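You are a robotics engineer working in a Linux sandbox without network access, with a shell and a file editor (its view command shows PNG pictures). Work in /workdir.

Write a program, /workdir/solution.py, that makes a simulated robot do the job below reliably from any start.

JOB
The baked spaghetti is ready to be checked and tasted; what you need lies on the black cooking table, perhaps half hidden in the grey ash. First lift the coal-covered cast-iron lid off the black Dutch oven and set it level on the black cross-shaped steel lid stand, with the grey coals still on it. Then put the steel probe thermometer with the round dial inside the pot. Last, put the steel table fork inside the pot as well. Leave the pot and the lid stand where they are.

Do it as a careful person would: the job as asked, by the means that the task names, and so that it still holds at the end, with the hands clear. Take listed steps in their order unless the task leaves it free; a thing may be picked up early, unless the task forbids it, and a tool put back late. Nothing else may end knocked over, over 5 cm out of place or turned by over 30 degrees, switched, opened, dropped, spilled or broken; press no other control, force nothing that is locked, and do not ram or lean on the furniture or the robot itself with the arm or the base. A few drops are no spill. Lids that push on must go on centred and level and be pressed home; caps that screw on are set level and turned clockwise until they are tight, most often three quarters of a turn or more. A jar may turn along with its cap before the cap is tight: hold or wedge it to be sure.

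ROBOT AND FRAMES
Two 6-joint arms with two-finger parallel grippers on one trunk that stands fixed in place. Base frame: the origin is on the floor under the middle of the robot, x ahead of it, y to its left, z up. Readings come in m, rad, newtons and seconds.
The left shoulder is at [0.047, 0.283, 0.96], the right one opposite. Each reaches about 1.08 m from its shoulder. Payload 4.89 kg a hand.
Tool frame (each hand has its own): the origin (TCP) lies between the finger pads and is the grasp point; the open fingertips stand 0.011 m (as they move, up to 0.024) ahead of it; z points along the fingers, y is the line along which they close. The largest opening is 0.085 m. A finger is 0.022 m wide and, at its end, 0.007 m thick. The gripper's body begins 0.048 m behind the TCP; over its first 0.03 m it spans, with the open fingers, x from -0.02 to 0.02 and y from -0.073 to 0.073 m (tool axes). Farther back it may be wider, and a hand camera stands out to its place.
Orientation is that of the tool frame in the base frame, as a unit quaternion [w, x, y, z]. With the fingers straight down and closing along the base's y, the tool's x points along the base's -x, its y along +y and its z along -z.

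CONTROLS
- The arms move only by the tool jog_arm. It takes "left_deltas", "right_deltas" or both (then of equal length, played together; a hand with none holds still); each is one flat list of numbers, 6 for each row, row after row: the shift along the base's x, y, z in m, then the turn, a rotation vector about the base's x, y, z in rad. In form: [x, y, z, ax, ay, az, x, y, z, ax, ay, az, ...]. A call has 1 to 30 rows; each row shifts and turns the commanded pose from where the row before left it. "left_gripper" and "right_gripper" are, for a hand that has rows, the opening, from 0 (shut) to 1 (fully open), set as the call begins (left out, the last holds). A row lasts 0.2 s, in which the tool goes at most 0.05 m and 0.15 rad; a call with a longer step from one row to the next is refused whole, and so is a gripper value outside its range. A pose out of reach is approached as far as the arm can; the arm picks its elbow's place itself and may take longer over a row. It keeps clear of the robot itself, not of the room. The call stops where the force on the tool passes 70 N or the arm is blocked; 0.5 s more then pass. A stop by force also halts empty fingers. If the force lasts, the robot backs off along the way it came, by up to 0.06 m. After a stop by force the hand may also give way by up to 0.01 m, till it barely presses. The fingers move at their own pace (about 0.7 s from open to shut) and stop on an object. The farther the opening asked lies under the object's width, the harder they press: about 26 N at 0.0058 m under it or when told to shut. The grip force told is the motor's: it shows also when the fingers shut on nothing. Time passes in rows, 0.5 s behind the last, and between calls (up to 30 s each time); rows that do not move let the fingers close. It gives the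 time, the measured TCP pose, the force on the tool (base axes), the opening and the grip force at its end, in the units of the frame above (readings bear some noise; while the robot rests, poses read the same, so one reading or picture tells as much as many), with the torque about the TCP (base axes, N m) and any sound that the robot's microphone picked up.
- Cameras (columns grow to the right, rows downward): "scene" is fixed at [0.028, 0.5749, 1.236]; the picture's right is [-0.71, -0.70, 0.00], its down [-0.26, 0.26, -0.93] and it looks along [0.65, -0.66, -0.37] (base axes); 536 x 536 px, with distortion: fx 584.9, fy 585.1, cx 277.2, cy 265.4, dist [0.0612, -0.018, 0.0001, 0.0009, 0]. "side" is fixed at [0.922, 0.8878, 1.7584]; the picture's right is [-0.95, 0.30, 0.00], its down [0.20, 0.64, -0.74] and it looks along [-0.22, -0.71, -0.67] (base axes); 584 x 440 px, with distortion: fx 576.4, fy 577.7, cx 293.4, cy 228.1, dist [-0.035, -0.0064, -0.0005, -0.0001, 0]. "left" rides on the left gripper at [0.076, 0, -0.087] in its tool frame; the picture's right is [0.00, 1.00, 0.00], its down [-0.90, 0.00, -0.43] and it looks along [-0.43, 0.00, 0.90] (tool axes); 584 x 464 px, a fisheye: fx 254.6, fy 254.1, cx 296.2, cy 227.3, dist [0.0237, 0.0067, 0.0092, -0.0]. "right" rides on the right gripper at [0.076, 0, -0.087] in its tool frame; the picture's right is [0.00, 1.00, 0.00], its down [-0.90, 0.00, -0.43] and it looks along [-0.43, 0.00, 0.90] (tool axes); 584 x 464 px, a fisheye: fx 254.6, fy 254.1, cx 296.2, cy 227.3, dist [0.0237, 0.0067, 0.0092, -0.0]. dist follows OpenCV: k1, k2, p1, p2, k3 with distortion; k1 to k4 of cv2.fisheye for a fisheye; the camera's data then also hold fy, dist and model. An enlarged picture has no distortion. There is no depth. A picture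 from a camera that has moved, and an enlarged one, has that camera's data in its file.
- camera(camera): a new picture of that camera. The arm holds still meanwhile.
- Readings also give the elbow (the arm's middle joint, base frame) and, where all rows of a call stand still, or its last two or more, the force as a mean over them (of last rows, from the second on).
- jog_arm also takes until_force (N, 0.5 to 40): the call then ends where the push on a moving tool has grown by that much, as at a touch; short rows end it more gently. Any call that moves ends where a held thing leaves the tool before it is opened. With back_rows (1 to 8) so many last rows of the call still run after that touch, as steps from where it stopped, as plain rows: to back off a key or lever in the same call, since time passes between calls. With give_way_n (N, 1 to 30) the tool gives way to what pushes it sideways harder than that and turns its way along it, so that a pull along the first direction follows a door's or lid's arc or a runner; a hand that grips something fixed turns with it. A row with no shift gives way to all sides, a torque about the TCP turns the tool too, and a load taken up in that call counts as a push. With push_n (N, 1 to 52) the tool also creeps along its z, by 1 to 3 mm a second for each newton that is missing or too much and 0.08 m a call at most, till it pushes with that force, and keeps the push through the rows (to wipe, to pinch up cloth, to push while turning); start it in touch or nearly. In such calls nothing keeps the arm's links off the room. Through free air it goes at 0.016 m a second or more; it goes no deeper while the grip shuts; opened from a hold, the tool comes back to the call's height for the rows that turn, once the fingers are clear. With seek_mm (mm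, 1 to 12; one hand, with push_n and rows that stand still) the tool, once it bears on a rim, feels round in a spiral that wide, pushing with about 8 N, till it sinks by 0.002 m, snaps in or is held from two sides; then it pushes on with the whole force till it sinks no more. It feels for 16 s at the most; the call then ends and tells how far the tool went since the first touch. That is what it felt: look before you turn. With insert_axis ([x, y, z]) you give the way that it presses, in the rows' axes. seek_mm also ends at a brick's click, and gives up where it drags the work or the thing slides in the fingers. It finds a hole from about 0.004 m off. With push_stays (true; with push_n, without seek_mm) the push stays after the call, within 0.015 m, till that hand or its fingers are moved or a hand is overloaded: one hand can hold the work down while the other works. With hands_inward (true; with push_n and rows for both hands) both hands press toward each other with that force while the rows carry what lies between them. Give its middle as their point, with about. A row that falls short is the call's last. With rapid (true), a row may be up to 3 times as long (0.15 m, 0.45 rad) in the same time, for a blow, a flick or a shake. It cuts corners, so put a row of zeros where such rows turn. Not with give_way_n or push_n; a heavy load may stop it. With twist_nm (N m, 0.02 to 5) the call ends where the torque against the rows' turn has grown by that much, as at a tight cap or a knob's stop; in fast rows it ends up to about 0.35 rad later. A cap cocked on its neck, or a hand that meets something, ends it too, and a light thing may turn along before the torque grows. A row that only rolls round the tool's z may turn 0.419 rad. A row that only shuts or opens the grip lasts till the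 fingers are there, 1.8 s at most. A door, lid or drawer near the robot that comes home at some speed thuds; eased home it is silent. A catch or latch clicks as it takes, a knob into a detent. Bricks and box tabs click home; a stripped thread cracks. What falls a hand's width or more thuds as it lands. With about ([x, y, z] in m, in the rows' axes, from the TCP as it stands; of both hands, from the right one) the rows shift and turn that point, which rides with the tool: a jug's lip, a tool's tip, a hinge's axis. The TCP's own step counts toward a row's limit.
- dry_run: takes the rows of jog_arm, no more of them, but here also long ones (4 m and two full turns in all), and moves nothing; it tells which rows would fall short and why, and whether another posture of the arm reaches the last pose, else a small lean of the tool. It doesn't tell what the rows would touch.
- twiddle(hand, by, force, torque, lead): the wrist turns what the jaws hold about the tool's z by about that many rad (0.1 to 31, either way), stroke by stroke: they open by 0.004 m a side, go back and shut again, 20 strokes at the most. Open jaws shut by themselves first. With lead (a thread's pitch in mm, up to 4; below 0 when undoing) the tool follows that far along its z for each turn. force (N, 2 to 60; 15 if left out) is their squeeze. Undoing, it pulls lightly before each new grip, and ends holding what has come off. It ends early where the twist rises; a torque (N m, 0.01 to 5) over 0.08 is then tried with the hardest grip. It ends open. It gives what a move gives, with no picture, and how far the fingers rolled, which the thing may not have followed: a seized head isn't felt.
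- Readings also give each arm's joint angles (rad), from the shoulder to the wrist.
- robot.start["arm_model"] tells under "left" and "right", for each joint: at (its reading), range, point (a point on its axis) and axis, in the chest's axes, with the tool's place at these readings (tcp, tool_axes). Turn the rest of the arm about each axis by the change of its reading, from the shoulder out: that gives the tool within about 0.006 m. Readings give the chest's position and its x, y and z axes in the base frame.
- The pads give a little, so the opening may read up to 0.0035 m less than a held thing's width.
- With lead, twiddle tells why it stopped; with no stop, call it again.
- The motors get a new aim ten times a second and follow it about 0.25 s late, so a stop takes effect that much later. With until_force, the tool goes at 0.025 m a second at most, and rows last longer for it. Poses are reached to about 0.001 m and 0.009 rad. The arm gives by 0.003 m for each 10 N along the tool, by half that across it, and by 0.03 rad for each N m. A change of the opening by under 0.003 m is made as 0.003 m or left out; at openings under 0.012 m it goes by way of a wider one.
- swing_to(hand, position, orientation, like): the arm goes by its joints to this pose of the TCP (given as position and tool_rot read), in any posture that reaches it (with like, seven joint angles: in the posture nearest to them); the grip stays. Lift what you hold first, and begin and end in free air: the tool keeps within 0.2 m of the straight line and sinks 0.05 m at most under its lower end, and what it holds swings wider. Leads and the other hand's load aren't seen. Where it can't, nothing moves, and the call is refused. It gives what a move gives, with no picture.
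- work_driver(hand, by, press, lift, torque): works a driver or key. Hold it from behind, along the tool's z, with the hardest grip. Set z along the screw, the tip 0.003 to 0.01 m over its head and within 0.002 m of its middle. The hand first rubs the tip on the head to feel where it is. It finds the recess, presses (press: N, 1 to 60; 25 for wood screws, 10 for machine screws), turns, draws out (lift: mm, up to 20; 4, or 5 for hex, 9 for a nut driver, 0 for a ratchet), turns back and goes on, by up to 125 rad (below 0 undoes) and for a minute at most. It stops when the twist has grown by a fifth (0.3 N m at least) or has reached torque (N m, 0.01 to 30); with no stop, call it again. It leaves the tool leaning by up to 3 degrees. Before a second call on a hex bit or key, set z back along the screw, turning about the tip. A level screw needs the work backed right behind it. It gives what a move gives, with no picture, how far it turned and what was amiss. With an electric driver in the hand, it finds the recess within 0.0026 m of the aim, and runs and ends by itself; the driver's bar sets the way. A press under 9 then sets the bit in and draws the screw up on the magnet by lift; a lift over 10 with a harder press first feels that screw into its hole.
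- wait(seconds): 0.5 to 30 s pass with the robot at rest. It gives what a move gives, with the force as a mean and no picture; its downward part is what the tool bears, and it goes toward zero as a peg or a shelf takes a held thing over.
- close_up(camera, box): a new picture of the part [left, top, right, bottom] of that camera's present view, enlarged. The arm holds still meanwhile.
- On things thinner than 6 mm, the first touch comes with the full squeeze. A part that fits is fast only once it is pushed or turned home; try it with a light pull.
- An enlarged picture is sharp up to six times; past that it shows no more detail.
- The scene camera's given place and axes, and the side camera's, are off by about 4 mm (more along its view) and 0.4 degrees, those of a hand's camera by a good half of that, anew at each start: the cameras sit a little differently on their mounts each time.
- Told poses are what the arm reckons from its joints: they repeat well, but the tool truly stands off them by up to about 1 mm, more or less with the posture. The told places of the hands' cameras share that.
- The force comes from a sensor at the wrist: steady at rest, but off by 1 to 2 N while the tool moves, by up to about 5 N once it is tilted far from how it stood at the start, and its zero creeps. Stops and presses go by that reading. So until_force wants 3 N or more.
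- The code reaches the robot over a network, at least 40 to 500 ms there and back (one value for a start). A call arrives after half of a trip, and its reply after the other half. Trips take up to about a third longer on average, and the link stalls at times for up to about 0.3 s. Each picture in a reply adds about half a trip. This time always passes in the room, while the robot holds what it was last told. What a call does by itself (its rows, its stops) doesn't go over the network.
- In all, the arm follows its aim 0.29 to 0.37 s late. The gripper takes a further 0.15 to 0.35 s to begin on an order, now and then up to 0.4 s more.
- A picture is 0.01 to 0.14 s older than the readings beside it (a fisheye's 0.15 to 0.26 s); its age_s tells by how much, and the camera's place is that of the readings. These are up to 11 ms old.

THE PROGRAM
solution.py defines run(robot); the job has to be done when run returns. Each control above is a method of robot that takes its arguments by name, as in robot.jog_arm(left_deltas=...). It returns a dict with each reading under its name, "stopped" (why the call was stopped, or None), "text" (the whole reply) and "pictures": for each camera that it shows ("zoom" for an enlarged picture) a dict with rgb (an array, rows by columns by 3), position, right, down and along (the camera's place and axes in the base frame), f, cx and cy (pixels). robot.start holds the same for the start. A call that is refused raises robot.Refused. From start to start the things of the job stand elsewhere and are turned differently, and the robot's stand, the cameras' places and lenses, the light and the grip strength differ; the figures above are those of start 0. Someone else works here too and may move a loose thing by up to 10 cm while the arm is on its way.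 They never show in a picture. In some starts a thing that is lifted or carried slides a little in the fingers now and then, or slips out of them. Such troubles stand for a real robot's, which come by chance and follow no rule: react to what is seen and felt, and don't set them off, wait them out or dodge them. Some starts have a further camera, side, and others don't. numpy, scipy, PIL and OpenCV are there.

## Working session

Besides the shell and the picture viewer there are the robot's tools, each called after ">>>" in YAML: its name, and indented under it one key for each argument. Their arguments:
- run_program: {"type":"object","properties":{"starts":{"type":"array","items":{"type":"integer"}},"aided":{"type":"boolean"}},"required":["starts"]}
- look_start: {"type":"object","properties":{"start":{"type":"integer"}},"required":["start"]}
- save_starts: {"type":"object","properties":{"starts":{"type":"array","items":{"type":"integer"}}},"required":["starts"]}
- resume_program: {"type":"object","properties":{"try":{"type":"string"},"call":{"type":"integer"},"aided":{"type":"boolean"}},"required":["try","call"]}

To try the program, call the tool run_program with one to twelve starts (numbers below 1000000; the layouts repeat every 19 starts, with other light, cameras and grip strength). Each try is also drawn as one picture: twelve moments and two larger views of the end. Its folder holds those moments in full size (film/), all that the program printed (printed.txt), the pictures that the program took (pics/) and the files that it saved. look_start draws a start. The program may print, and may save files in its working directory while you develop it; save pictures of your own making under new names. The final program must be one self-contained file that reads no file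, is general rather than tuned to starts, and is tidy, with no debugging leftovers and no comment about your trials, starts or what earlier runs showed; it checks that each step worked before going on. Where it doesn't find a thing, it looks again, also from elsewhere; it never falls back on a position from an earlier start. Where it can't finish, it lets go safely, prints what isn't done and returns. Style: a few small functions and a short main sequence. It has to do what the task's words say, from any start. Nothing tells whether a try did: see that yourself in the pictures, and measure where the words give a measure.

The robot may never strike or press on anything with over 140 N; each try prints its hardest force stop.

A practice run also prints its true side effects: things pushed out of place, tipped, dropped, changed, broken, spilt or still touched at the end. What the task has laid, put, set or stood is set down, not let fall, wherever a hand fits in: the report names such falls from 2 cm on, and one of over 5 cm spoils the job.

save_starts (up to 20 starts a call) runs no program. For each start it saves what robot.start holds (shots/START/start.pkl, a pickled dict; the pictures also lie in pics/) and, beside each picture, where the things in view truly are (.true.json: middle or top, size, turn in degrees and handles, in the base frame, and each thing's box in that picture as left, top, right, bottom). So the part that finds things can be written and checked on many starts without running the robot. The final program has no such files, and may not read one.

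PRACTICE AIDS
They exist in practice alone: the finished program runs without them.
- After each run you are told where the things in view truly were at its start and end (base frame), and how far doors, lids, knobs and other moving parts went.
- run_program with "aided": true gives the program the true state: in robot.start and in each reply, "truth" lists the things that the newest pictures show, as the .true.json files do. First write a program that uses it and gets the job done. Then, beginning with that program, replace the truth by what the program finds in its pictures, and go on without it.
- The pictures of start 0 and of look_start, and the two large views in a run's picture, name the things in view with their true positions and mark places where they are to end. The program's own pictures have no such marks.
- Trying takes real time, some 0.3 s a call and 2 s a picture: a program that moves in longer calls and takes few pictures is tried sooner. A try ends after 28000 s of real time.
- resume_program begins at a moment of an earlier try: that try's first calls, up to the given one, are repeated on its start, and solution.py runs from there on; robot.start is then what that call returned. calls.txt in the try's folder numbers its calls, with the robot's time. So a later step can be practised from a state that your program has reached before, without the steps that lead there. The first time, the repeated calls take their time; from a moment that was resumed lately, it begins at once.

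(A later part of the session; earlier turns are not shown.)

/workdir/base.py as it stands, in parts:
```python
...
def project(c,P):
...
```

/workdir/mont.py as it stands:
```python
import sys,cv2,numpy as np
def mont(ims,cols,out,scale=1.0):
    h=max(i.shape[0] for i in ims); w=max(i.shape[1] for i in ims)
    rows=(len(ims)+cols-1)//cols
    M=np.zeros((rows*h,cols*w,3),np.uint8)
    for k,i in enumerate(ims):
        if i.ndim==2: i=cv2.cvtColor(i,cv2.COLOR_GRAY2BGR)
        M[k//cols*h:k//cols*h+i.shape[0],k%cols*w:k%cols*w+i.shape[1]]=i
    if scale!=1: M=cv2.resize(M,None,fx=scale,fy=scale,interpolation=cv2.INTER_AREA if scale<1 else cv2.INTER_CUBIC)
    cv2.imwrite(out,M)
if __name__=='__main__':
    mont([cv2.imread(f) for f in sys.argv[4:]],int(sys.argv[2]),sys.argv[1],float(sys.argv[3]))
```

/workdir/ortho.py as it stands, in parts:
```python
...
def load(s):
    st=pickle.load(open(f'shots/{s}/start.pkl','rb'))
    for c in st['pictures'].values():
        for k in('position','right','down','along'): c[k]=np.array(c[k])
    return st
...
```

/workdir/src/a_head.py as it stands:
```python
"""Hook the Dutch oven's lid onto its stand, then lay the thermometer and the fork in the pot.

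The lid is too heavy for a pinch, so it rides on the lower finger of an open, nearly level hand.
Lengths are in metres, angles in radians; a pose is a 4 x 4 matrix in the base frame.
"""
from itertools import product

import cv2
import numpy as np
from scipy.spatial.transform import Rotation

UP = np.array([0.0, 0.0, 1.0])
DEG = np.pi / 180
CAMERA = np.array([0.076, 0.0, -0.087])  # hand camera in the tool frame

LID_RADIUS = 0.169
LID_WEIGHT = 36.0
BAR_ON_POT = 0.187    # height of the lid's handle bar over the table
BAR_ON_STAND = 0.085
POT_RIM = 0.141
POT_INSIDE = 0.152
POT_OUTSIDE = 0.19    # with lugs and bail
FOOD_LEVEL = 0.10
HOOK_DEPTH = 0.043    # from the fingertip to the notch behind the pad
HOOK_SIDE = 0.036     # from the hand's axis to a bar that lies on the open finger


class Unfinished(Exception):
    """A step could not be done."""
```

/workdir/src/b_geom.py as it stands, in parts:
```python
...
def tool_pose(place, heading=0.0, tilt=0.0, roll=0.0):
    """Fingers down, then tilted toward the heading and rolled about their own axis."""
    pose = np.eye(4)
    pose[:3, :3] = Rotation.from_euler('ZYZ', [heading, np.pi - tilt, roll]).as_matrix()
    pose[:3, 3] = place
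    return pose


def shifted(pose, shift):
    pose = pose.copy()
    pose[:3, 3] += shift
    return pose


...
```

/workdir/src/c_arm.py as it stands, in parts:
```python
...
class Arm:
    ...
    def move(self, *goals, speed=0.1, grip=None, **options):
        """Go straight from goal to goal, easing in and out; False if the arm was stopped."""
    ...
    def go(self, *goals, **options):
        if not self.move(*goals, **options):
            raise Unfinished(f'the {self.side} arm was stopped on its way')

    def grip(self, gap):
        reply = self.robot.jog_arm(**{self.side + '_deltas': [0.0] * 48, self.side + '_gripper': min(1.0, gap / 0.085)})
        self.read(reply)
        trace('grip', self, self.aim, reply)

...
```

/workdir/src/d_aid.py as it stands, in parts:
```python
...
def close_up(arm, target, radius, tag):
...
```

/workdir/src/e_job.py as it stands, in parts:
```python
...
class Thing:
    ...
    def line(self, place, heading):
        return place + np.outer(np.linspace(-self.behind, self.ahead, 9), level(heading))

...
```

View /workdir/runs/021_start8/film.png

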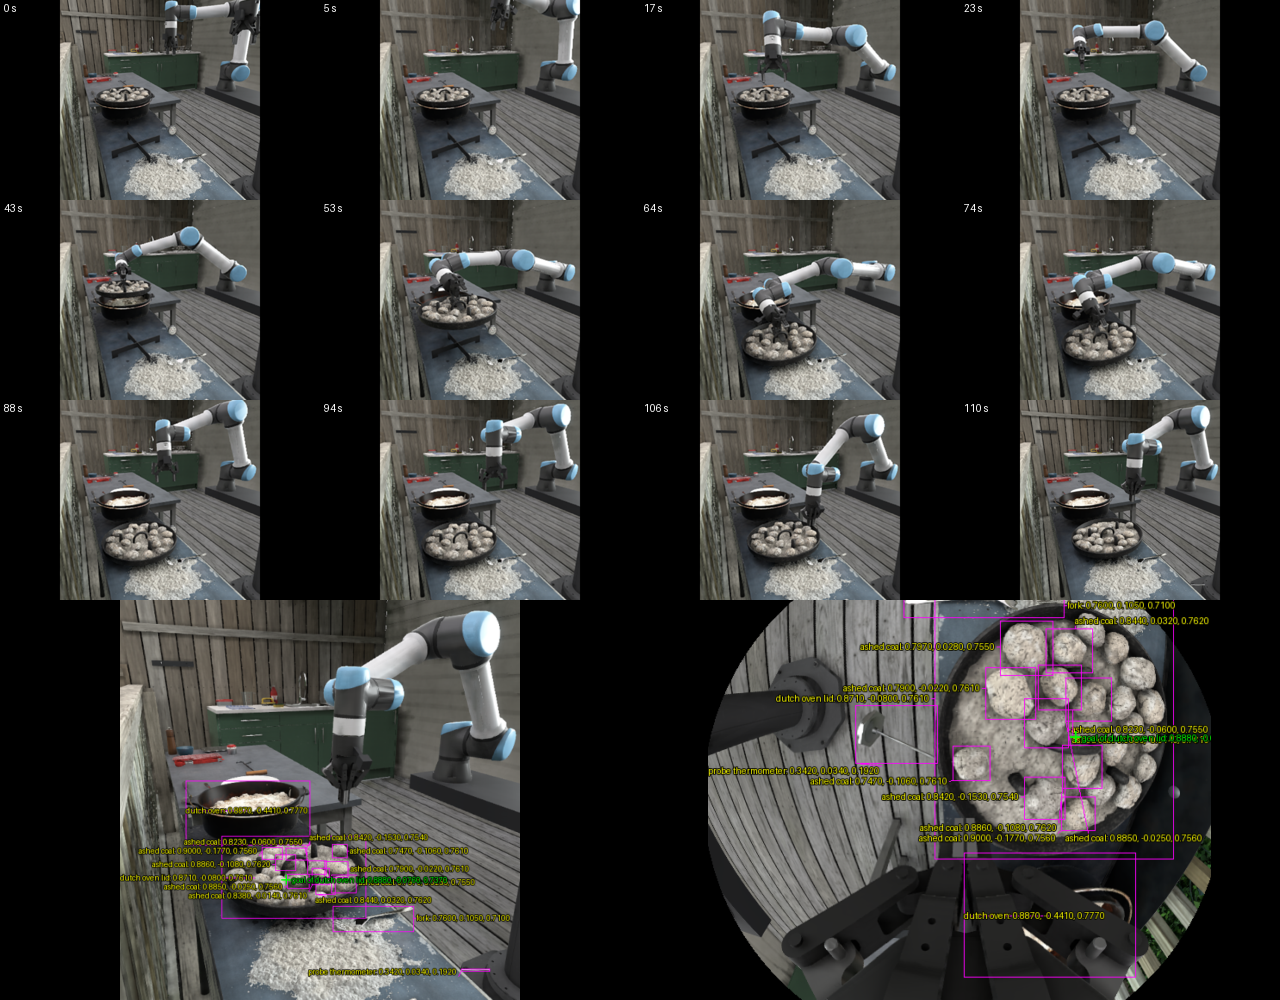

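```bash
cd /workdir && cat src/a_head.py src/b_geom.py src/c_arm.py src/d_aid.py > solution.py && cat >> solution.py <<'E'
def run(robot):
    robot.start['arm_model'] = pickle.load(open('/workdir/shots/4/start.pkl','rb'))['arm_model'] if 'arm_model' not in robot.start else robot.start['arm_model']
    arm = Arm(robot, 'right')
    print(robot.start['text'][:700])
    for k in range(8):
        ok = arm.move(shifted(arm.aim, [0,0,0.0025] if k < 2 else [-0.012,0.0025,0]), speed=0.03)
        r = robot.close_up(camera='right', box=[216,180,376,340])
        t = [t for t in r['truth'] if t['name']=='fork']
        print(k, ok, arm.pose[:3,3], arm.force, arm.gap, r['right_grasp_force'] if 'right_grasp_force' in r else '', t[0]['centre'] if t else None)
E
python3 -c "
import json,glob
print([t for t in json.load(open(glob.glob('shots/4/pics/*left.true.json')[0]))['things'] if t['name'] in('fork','probe thermometer')])"
```

```text
[{'name': 'probe thermometer', 'centre': [0.67, -0.071, 0.714], 'size': [0.138, 0.06, 0.052], 'yaw': -90.0, 'tilt': 11, 'foot_top_z': [0.676, 0.753], 'handles': [[0.67, -0.008, 0.726]], 'box': [160, 207, 214, 232]}, {'name': 'fork', 'centre': [0.71, 0.205, 0.71], 'size': [0.195, 0.025, 0.022], 'yaw': 0.0, 'tilt': 1, 'foot_top_z': [0.698, 0.722], 'handles': [[0.683, 0.205, 0.706]], 'box': [299, 190, 308, 271]}]
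```

>>> resume_program:
  try: "021_start4"
  call: 80
  aided: true

```text
start 4: the program ran to its end; ended at 183 s after 16 calls; force stops 0; side effects: none; picture: runs/022_start4/film.png
truly, at the start (base frame, m): dutch oven lid middle [0.886, -0.323, 0.865], turned 93.0 degrees; lid stand top top [0.87, 0.16, 0.737], turned -135.0 degrees; probe thermometer middle [0.67, -0.071, 0.714], turned -90.0 degrees; dutch oven middle [0.887, -0.324, 0.777], turned 93.0 degrees; fork middle [0.71, 0.205, 0.71], turned 0.0 degrees; ashed coal middle [0.762, -0.301, 0.858], turned 157.0 degrees; ashed coal middle [0.755, -0.352, 0.858], turned -104.0 degrees
truly, at the end (base frame, m): dutch oven lid middle [0.861, 0.162, 0.761], turned 118.0 degrees; lid stand top top [0.87, 0.16, 0.737], turned -135.0 degrees; probe thermometer middle [0.853, -0.357, 0.809], turned -90.0 degrees; dutch oven middle [0.887, -0.324, 0.777], turned 93.0 degrees; fork middle [0.691, 0.209, 0.709], turned 0.0 degrees; ashed coal middle [0.741, 0.197, 0.758], turned -66.0 degrees; ashed coal middle [0.739, 0.13, 0.755], turned -178.0 degrees; ashed coal middle [0.77, 0.251, 0.76], turned 15.0 degrees; ashed coal middle [0.793, 0.177, 0.759], turned -28.0 degrees; ashed coal middle [0.755, 0.08, 0.755], turned -79.0 degrees; ashed coal middle [0.816, 0.282, 0.754], turned -123.0 degrees; ashed coal middle [0.831, 0.226, 0.759], turned -138.0 degrees; ashed coal middle [0.802, 0.093, 0.759], turned -47.0 degrees; ashed coal middle [0.852, 0.105, 0.756], turned 65.0 degrees; lid stand middle [0.87, 0.16, 0.719], turned -90.0 degrees; ashed coal middle [0.821, 0.041, 0.755], turned -171.0 degrees
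truly, parts that move: wire bail turns from 0 (shut) to 90 (open) degrees: -0 at the start, -0 to -0 on the way, -0 at the end
time_s: 168.8
left_position: [0.4198, 0.5003, 1.2203]
left_tool_rot: [-0.001, 0.0, 1.0, -0.001]
left_force: [-0.2, 0.1, 0.7]
left_mean force: [-0.18, 0.21, 0.77]
left_wrist_torque: [-0.01, -0.01, 0.02]
left_finger_gap: 0.0852
left_grasp_force: 0.1
left_joint angles: [-0.592, -0.323, 0.0, 1.637, 1.311, 1.571, -0.592]
left_elbow: [-0.048, 0.339, 1.363]
right_position: [0.6426, 0.2052, 0.7237]
right_tool_rot: [0.104, 0.0, 0.995, -0.001]
right_force: [1.2, 0.1, -0.2]
right_mean force: [1.17, 0.01, 0.16]
right_wrist_torque: [-0.01, 0.17, -0.02]
right_finger_gap: 0.0112
right_grasp_force: 33.6
right_joint angles: [0.702, 1.101, 0.0, 1.026, 2.286, 1.707, 0.691]
right_elbow: [0.3448, -0.1699, 1.152]
0 True [0.642 0.205 0.727] [ 1.  -0.1  0.1] 0.0112  [0.71, 0.205, 0.713]
1 True [0.643 0.205 0.729] [ 1.2 -0.3 -0.3] 0.0112  [0.71, 0.205, 0.715]
2 True [0.631 0.208 0.729] [ 0.8 -0.2 -0.8] 0.0112  [0.699, 0.208, 0.715]
3 False [0.619 0.21  0.729] [ 1.8 -0.3  1. ] 0.0  [0.691, 0.209, 0.709]
4 True [0.607 0.213 0.73 ] [ 1.2 -0.4  0.4] 0.0  [0.691, 0.209, 0.709]
5 True [0.595 0.216 0.729] [ 1.1 -0.1  0.4] 0.0  [0.691, 0.209, 0.709]
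6 True [0.583 0.218 0.73 ] [ 1.3 -0.2 -0.2] 0.0  [0.691, 0.209, 0.709]
7 True [0.57  0.221 0.729] [ 1.3 -1.4  0.2] 0.0  [0.691, 0.209, 0.709]
```

```bash
cd /workdir && tail -12 runs/021_start4/calls.txt; cat src/a_head.py src/b_geom.py src/c_arm.py src/d_aid.py > solution.py && cat >> solution.py <<'E'
def run(robot):
    robot.start['arm_model'] = pickle.load(open('/workdir/shots/4/start.pkl','rb'))['arm_model'] if 'arm_model' not in robot.start else robot.start['arm_model']
    arm = Arm(robot, 'right')
    g = tool_pose([0.6125+0.014, 0.205, 0.706+0.008], 0.0, 0.0)
    arm.go(shifted(g, 0.04*UP))
    print(arm.move(g, speed=0.015, until_force=5), arm.pose[:3,3])
    arm.grip(0)
    for k in range(14):
        ok = arm.move(shifted(arm.aim, [0,0,0.0025] if k < 2 else [-0.012,0.0025,0] if k<8 else [-0.03,0,0] if k<10 else [0,0,0.04]), speed=0.03)
        r = robot.close_up(camera='right', box=[216,180,376,340])
        t = [t for t in r['truth'] if t['name']=='fork']
        print(k, ok, arm.pose[:3,3], arm.force, arm.gap, (t[0]['centre'] - arm.pose[:3,3], t[0]['tilt']) if t else None)
E
```

```text
70 146.5 s camera
71 146.6 s close_up
72 151.2 s swing_to
73 153.8 s swing_to
74 156.7 s jog_arm
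75 156.8 s camera
76 156.9 s close_up
77 158.9 s jog_arm
78 164.4 s jog_arm
79 165.8 s jog_arm
80 168.8 s jog_arm
81 171.0 s jog_arm
```

>>> resume_program:
  try: "021_start4"
  call: 77
  aided: true

```text
start 4: the program ran to its end; ended at 204 s after 31 calls; force stops 0; side effects: fork is still touched; picture: runs/023_start4/film.png
truly, at the start (base frame, m): dutch oven lid middle [0.886, -0.323, 0.865], turned 93.0 degrees; lid stand top top [0.87, 0.16, 0.737], turned -135.0 degrees; probe thermometer middle [0.67, -0.071, 0.714], turned -90.0 degrees; dutch oven middle [0.887, -0.324, 0.777], turned 93.0 degrees; fork middle [0.71, 0.205, 0.71], turned 0.0 degrees; ashed coal middle [0.762, -0.301, 0.858], turned 157.0 degrees; ashed coal middle [0.755, -0.352, 0.858], turned -104.0 degrees
truly, at the end (base frame, m): dutch oven lid middle [0.861, 0.162, 0.761], turned 118.0 degrees; lid stand top top [0.87, 0.16, 0.737], turned -135.0 degrees; probe thermometer middle [0.853, -0.357, 0.809], turned -90.0 degrees; dutch oven middle [0.887, -0.324, 0.777], turned 93.0 degrees; fork middle [0.579, 0.22, 0.871], turned 0.0 degrees; ashed coal middle [0.741, 0.197, 0.758], turned -66.0 degrees; ashed coal middle [0.739, 0.13, 0.755], turned -178.0 degrees; ashed coal middle [0.77, 0.251, 0.76], turned 15.0 degrees; ashed coal middle [0.755, 0.08, 0.755], turned -79.0 degrees; ashed coal middle [0.793, 0.177, 0.759], turned -28.0 degrees; ashed coal middle [0.816, 0.282, 0.754], turned -123.0 degrees; ashed coal middle [0.802, 0.093, 0.759], turned -47.0 degrees; ashed coal middle [0.831, 0.226, 0.759], turned -138.0 degrees; ashed coal middle [0.821, 0.041, 0.755], turned -171.0 degrees; ashed coal middle [0.852, 0.105, 0.756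], turned 65.0 degrees; ashed coal middle [0.869, 0.295, 0.756], turned 93.0 degrees
truly, parts that move: wire bail turns from 0 (shut) to 90 (open) degrees: -0 at the start, -0 to -0 on the way, -0 at the end
True [0.626 0.205 0.714]
0 True [0.626 0.205 0.716] [ 0.9  0.5 -0.3] 0.0115 (array([ 0.084, -0.   , -0.004]), 1)
1 True [0.626 0.205 0.719] [ 0.2 -0.1 -0.1] 0.0115 (array([ 0.084, -0.   , -0.004]), 1)
2 True [0.614 0.207 0.719] [ 0.3 -0.6  0.2] 0.0115 (array([ 0.084, -0.   , -0.004]), 1)
3 True [0.603 0.21  0.719] [ 1.3 -0.4  0.2] 0.0115 (array([ 0.085, -0.001, -0.008]), 0)
4 True [0.59  0.213 0.718] [ 0.3 -0.1  0.6] 0.0115 (array([ 0.085, -0.001, -0.007]), 0)
5 True [0.578 0.215 0.718] [ 1.2 -0.3  0.8] 0.0115 (array([ 0.085, -0.001, -0.007]), 0)
6 True [0.566 0.218 0.718] [ 0.7  0.3 -0.1] 0.0115 (array([ 0.086, -0.001, -0.007]), 0)
7 True [0.554 0.221 0.719] [ 0.8 -1.   1.2] 0.0115 (array([ 0.085, -0.001, -0.007]), 0)
8 True [0.525 0.221 0.718] [ 1.6 -0.9 -0.3] 0.0115 (array([ 0.085, -0.001, -0.007]), 0)
9 True [0.495 0.22  0.719] [ 1.1 -0.3  0.2] 0.0115 (array([ 0.085, -0.   , -0.008]), 0)
10 True [0.494 0.22  0.759] [ 0.6 -0.6 -0.1] 0.0115 (array([ 0.085, -0.   , -0.008]), 0)
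11 True [0.494 0.22  0.799] [ 1.1  1.  -0.7] 0.0115 (array([ 0.085, -0.   , -0.008]), 0)
12 True [0.494 0.22  0.839] [-0.1 -0.5 -0.3] 0.0115 (array([ 0.085, -0.001, -0.008]), 0)
13 True [0.494 0.22  0.879] [ 1.   0.3 -0.5] 0.0115 (array([ 0.085, -0.   , -0.008]), 0)
```

```bash
cd /workdir && cat > moved.py <<'E'
import pickle,glob,sys,numpy as np
for d in sorted(sum([glob.glob(f'runs/{a}_*') for a in sys.argv[1:]],[])):
    try: L=pickle.load(open(d+'/log.pkl','rb'))
    except Exception: continue
    last={}; out=[]
    for tag,c,T in L:
        for t in T or []:
            n=t['name']
            if n in('probe thermometer','fork','dutch oven lid','dutch oven','lid stand','teaspoon','spoon'):
                p=np.array(t['centre'])
                if n in last and np.linalg.norm(p-last[n])>0.004 and p[2]<0.75+(n.startswith('dutch'))*0.2 and not (n=='dutch oven lid' and p[2]<0.8): out.append((tag,n,(p-last[n]).round(3).tolist(),t['yaw']))
                last[n]=p
    print(d,out)
print({t['name'] for tag,c,T in L for t in T or []})
E
python3 moved.py 019 020 021
```

```text
runs/019_start0 []
runs/020_start1 []
runs/020_start2 []
runs/020_start3 [('over pot_wide', 'dutch oven', [-0.002, -0.014, 0.0], 95.0)]
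runs/020_start4 []
runs/020_start5 []
runs/020_start6 []
runs/021_start1 []
runs/021_start10 []
runs/021_start11 []
runs/021_start3 []
runs/021_start4 []
runs/021_start5 []
runs/021_start7 []
runs/021_start8 []
{'ashed coal', 'lid stand top', 'probe thermometer', 'fork', 'wire bail', 'cheesy meatball', 'dutch oven', 'lid stand', 'thermometer needle', 'baked spaghetti serving', 'dutch oven lid'}
```

```bash
cd /workdir && cat > data.py <<'E'
import pickle,glob,numpy as np,cv2
def logs(*pre):
    for d in sorted(sum([glob.glob(f'/workdir/runs/{a}') for a in pre],[])):
        try: L=pickle.load(open(d+'/log.pkl','rb'))
        except Exception: continue
        out=[]; T={}
        for tag,c,tr in L:
            c=dict(c); c['rgb']=cv2.imdecode(c['rgb'],1)
            for k in('position','right','down','along'): c[k]=np.array(c[k])
            T=dict(T); T.update({t['name']:t for t in tr or []})
            out.append((tag,c,T))
        yield d.split('/')[-1],out
E
python3 - <<'E'
from data import *
from mont import mont
ims=[]
for n,L in logs('020_start2','020_start6','021_*'):
    for tag,c,T in L:
        if tag=='survey': ims.append(c['rgb'][...,::-1])
mont(ims,5,'v/a.png',0.66)
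E
```

```text
(no output)
```

View /workdir/v/a.png

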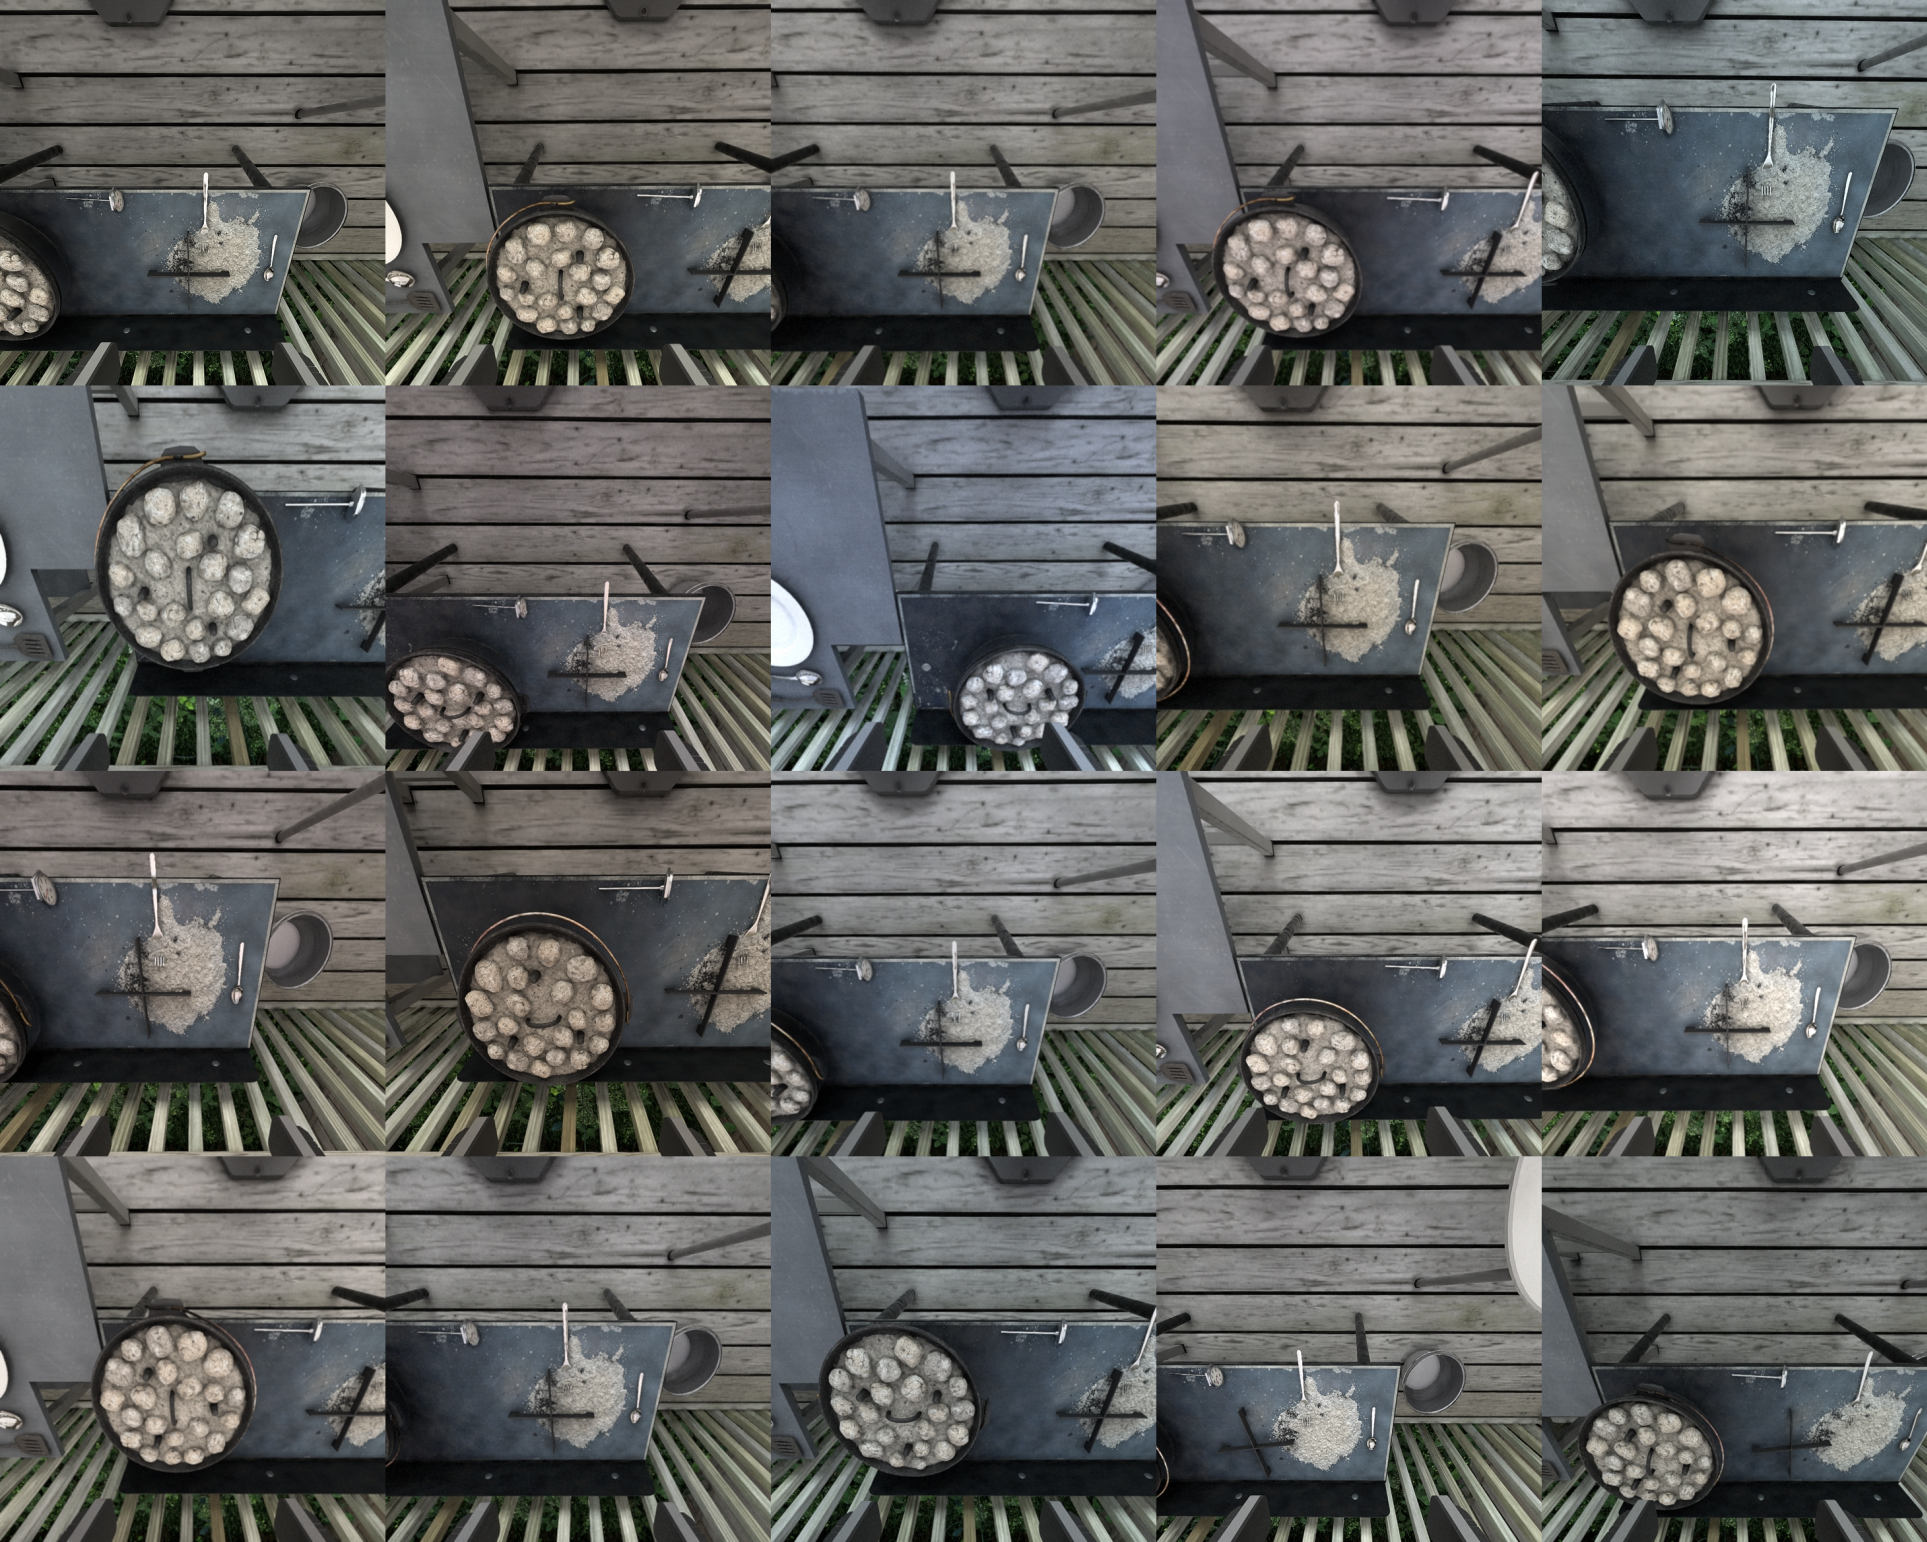

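```bash
cd /workdir && python3 - <<'E'
from data import *
from mont import mont
ims=[]
for n,L in logs('020_start2','021_start1','021_start10','021_start3','021_start5','021_start7','021_start11'):
    for tag,c,T in L:
        if tag in('probe thermometer','near probe thermometer','fork','near fork'): ims.append(c['rgb'][...,::-1])
mont(ims,6,'v/a.png',0.47)
E
```

```text
(no output)
```

View /workdir/v/a.png

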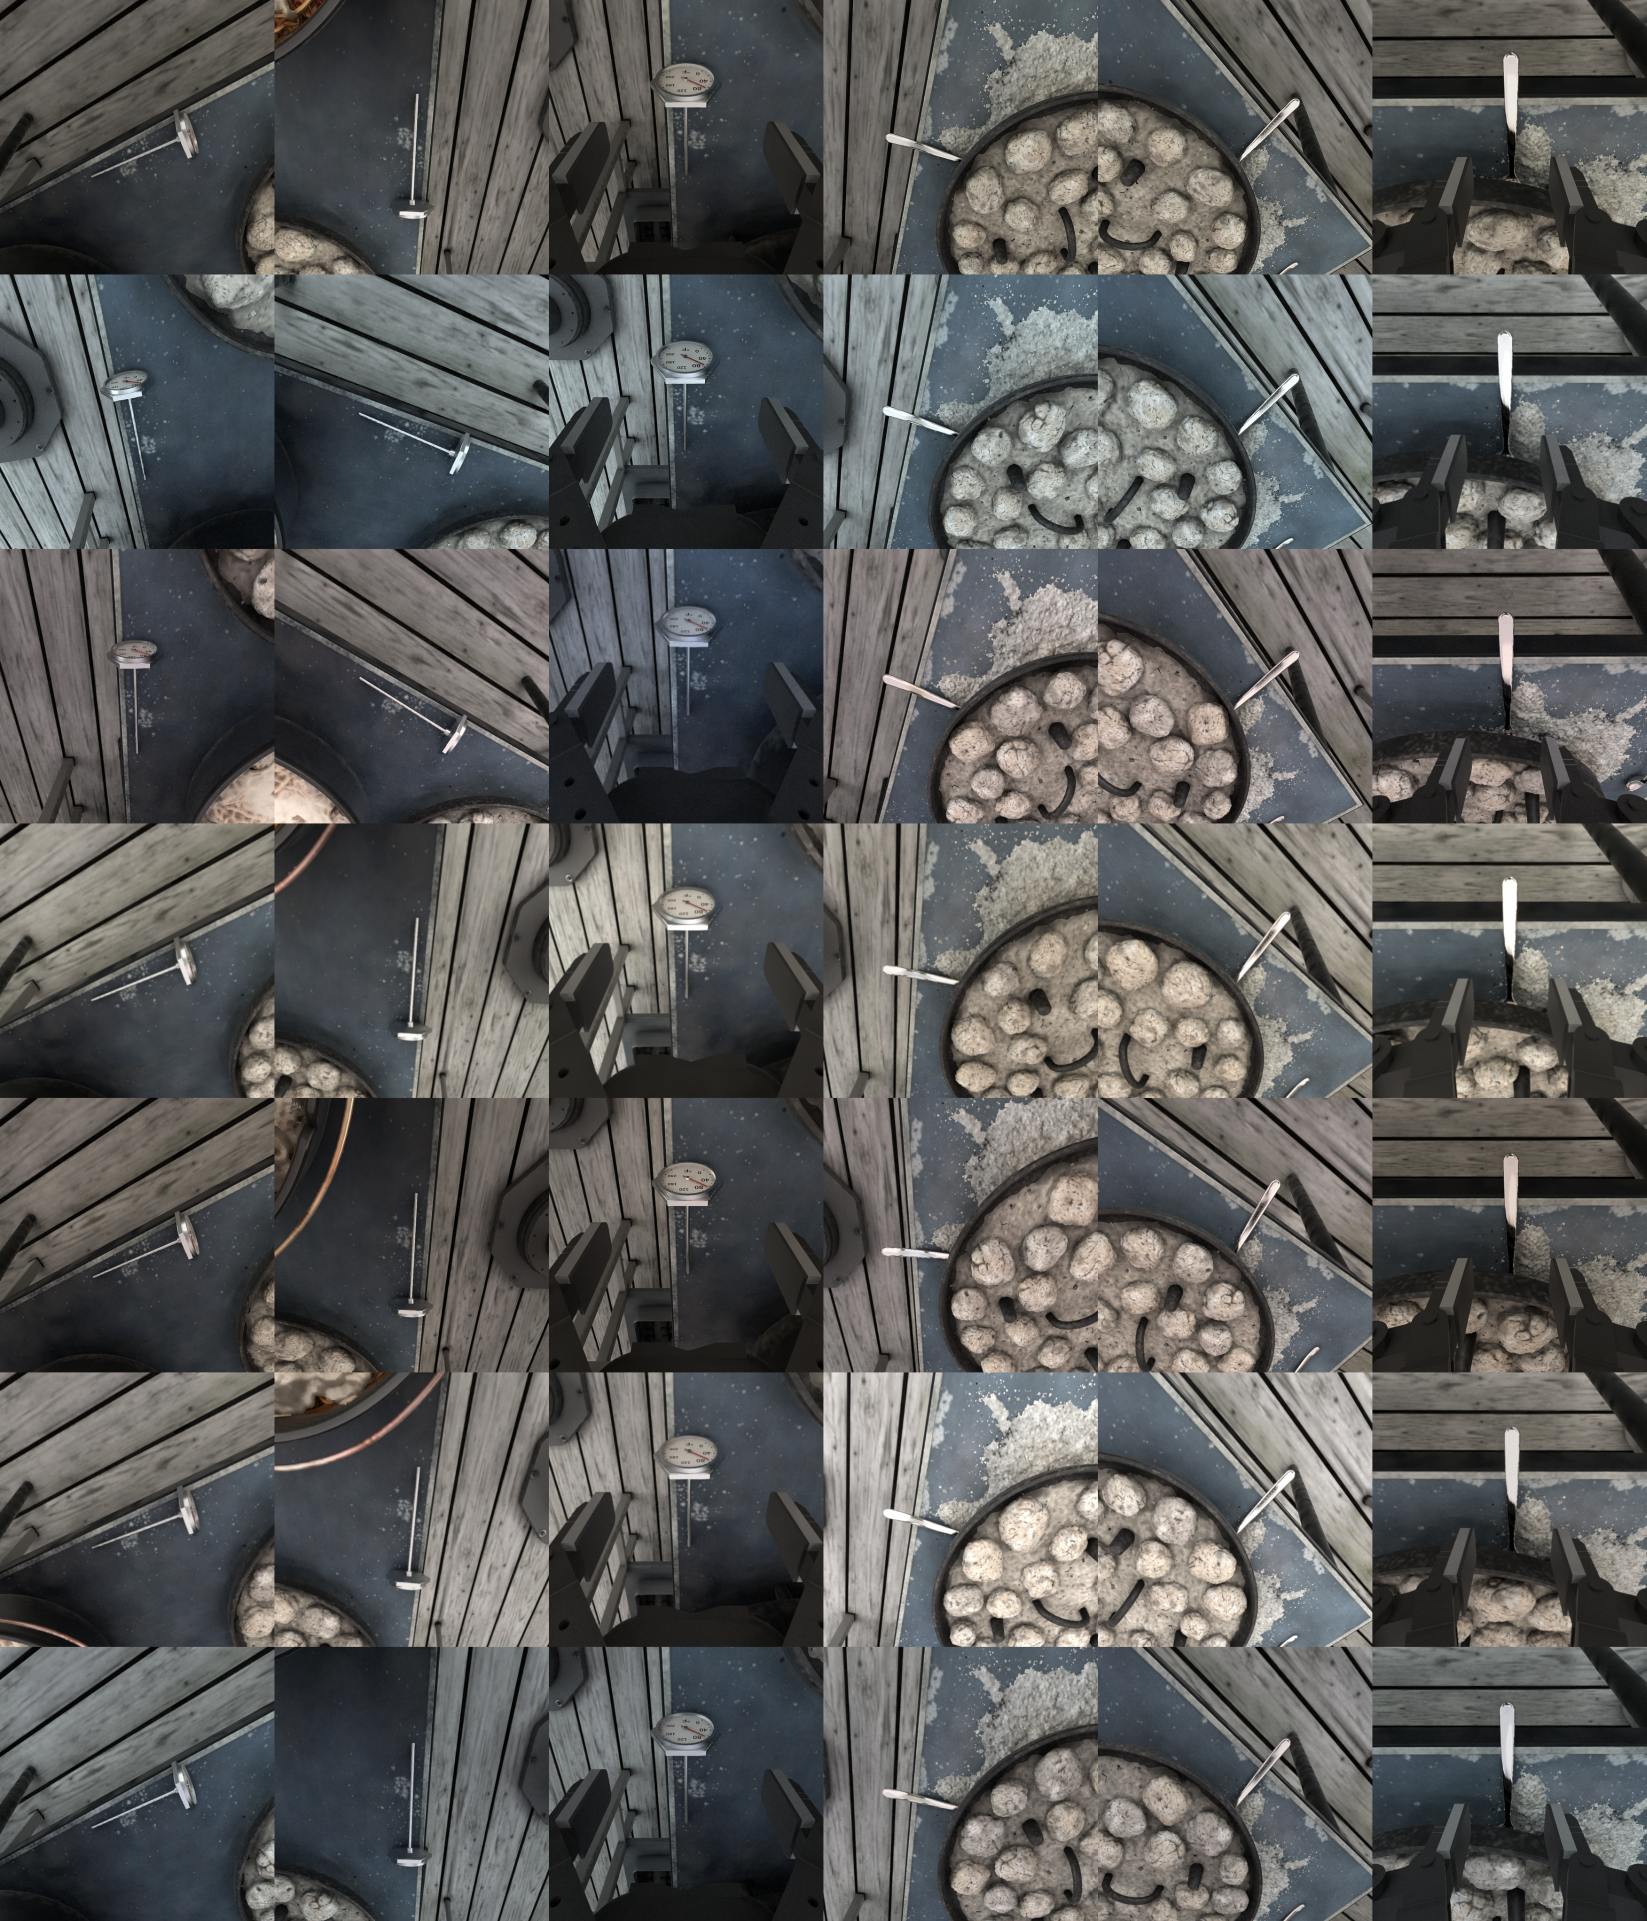

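```bash
cd /workdir && python3 - <<'E'
from data import *
from mont import mont
from base import project
def plane(c,o,e1,e2,a,b,res):
    A,B=np.meshgrid(np.arange(*a,res),np.arange(b[1],b[0],-res))
    P=o+A[...,None]*np.array(e1,float)+B[...,None]*np.array(e2,float)
    uv=project(c,P.reshape(-1,3)).astype(np.float32).reshape(*A.shape,2)
    im=cv2.remap(np.ascontiguousarray(c['rgb'][...,::-1]),uv[...,0],uv[...,1],cv2.INTER_CUBIC)
    for x in np.arange(np.ceil(a[0]*100),a[1]*100):
        u=int((x/100-a[0])/res); cv2.line(im,(u,0),(u,6),(0,255,255)); 
        if x%2==0: cv2.putText(im,'%d'%x,(u-6,17),0,0.35,(0,255,255))
    for y in np.arange(np.ceil(b[0]*100),b[1]*100):
        v=int((b[1]-y/100)/res); cv2.line(im,(0,v),(6,v),(0,255,255)); cv2.putText(im,'%d'%y,(8,v+4),0,0.35,(0,255,255))
    return im
ims=[]
for n,L in logs('021_start1'):
    for tag,c,T in L:
        if tag in('stand',) or tag=='survey' and not ims:
            f=np.array(T['fork']['centre']); ims.append(plane(c,np.array([f[0]-0.0975,f[1],0.706]),[1,0,0],[0,1,0],(-0.02,0.26),(-0.03,0.03),0.0003))
        if tag=='survey' and len(ims)==1:
            s=np.array(T['lid stand top']['top']); ims.append(plane(c,np.array([s[0]-0.12,s[1]+0.24,0.704]),[1,0,0],[0,1,0],(-0.02,0.26),(-0.03,0.03),0.0003))
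        if tag=='stand':
            s=np.array(T['lid stand top']['top']); print(c['position']-s)
            ims.append(plane(c,np.array([s[0],s[1],0.7]),[0,1,0],[0,0,1],(-0.14,0.14),(-0.01,0.05),0.0003))
        if tag in('probe thermometer',):
            f=np.array(T['probe thermometer']['handles'][0]); ims.append(plane(c,f,[0,-np.cos(0.19),-np.sin(0.19)],[1,0,0],(-0.05,0.23),(-0.035,0.035),0.0003))
        if tag=='lid':
            t=T['dutch oven lid']; h=np.radians(t['yaw']); print(c['position']-t['handles'][0])
            ims.append(plane(c,np.array(t['handles'][0]),[np.cos(h),np.sin(h),0],[0,0,1],(-0.14,0.14),(-0.055,0.015),0.0003))
mont(ims,2,'v/a.png',1)
E
```

```text
[-0.1377  0.0879  0.2882]
[-0.0629 -0.1518  0.288 ]
[-0.0788  0.1588  0.3361]
[-0.1435 -0.1066  0.3359]
```

View /workdir/v/a.png

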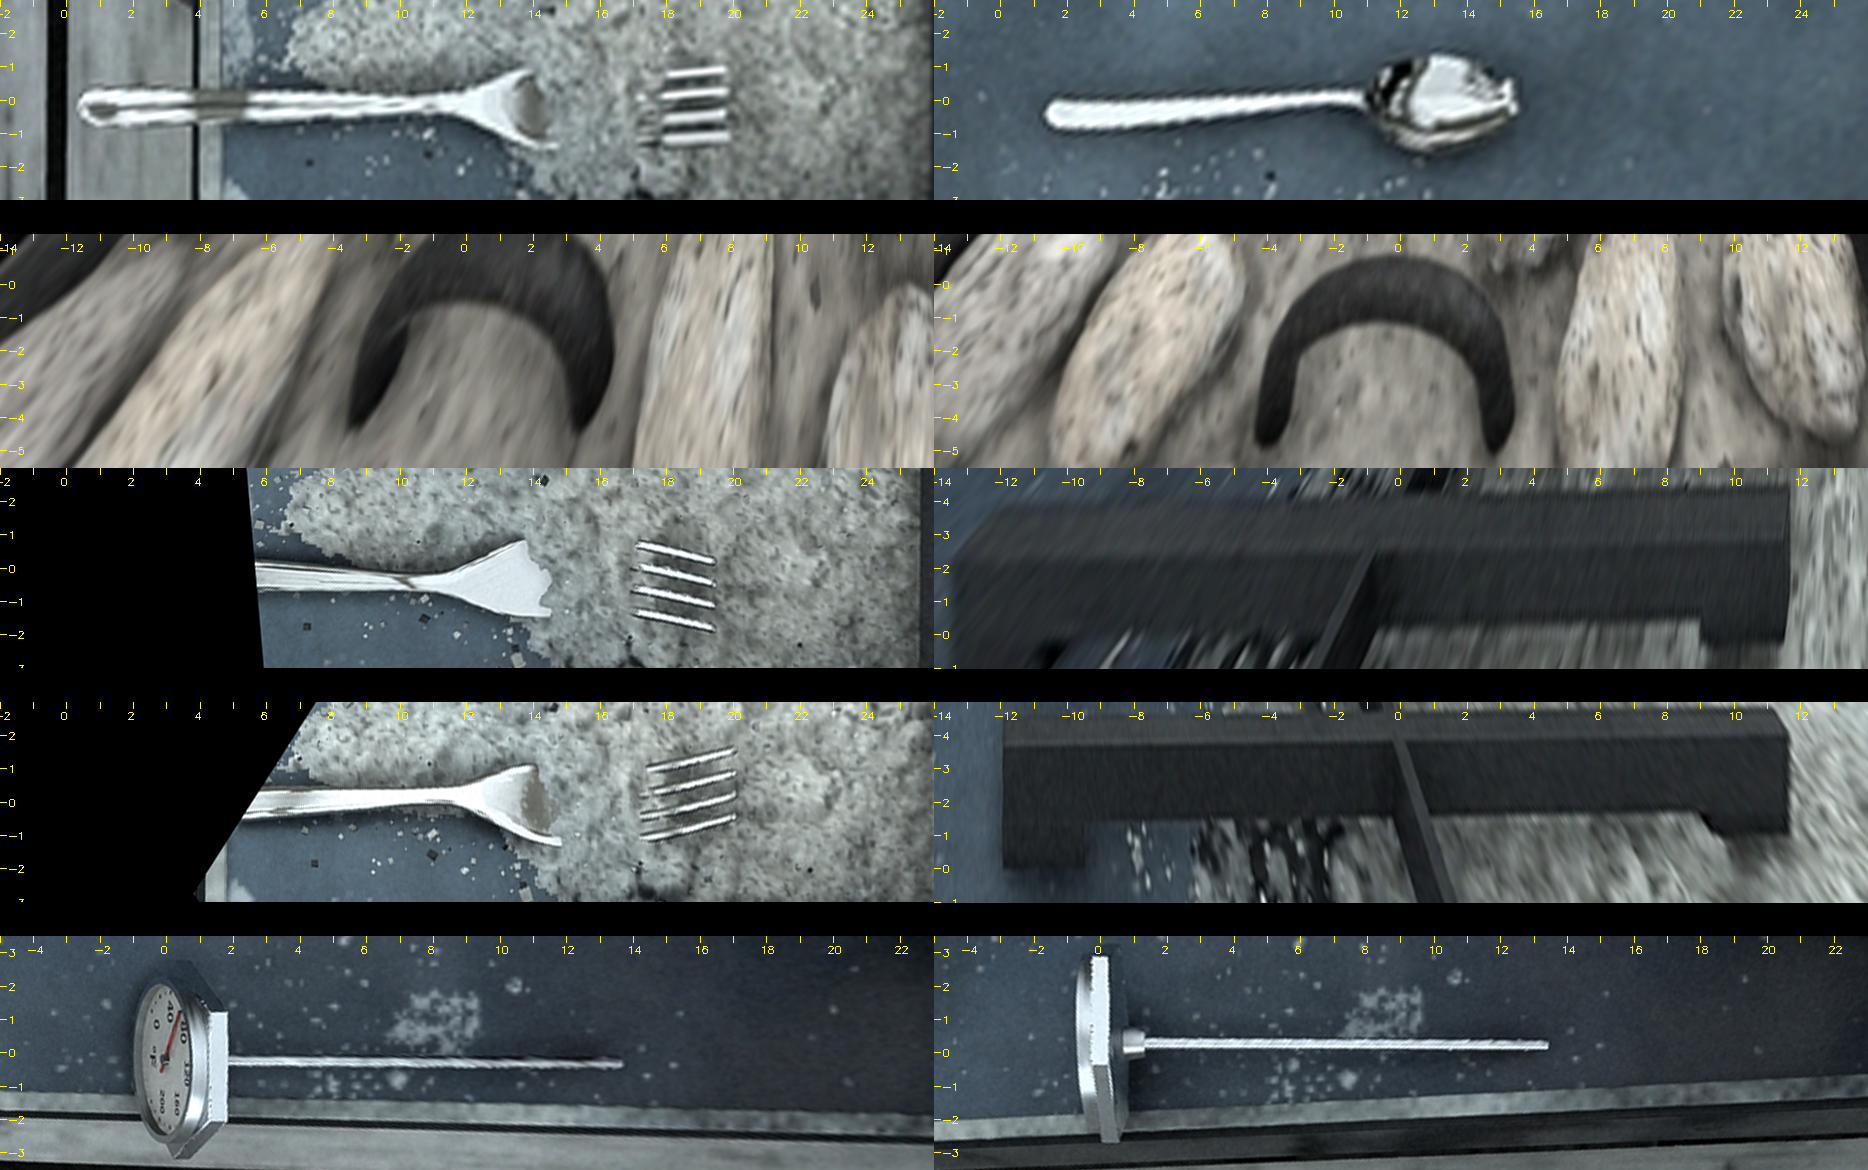

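```bash
cd /workdir && python3 - <<'E'
from data import *
from mont import mont
from base import project
from scipy.spatial.transform import Rotation as R
ims=[]
for n,L in logs('021_start1','021_start3','021_start5','021_start7'):
    for want in('start','survey_wide','lid_wide'):
        c=[c for tag,c,T in L if tag==want][-1]
        z=0.902*c['along']-0.431*c['down']; y=c['right']; x=np.cross(y,z); A=np.stack([x,y,z],1); o=c['position']-A@[0.076,0,-0.087]
        im=cv2.resize(c['rgb'][235:365,150:440,::-1],None,fx=2.2,fy=2.2,interpolation=cv2.INTER_CUBIC)
        for s in(1,-1):
            P=np.array([[-0.011,.0425*s,.011],[0.011,.0425*s,.011],[0.011,.05*s,.011],[0.011,.05*s,-.026],[0.011,.0425*s,-.026],[-0.011,.0425*s,-.026]])
            uv=(project(c,o+P@A.T)-[150,235]+0.5)*2.2-0.5
            for p in uv: cv2.circle(im,tuple(p.round().astype(int)),2,(0,0,255),-1)
        ims.append(im)
mont(ims,3,'v/a.png',1)
print({k:v for k,v in c.items() if k!='rgb'}); print({k:v for k,v in L[3][1].items() if k!='rgb'})
E
```

```text
{'position': array([ 0.6629, -0.4924,  1.1748]), 'right': array([-0.8212,  0.5706, -0.0039]), 'down': array([0.3978, 0.5772, 0.7133]), 'along': array([ 0.4093,  0.5842, -0.7009]), 'f': 254.6, 'cx': 296.2, 'cy': 227.3, 'fy': 254.1, 'dist': array([ 0.0237,  0.0067,  0.0092, -0.    ]), 'model': 'fisheye', 'age_s': 0.233}
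{'position': array([0.5447, 0.2295, 1.3139]), 'right': array([ 0.0022,  1.    , -0.0008]), 'down': array([ 0.792 , -0.0012,  0.6106]), 'along': array([ 0.6106, -0.0021, -0.792 ]), 'f': 345.5, 'cx': 291.1, 'cy': 468.6, 'age_s': 0.186}
```

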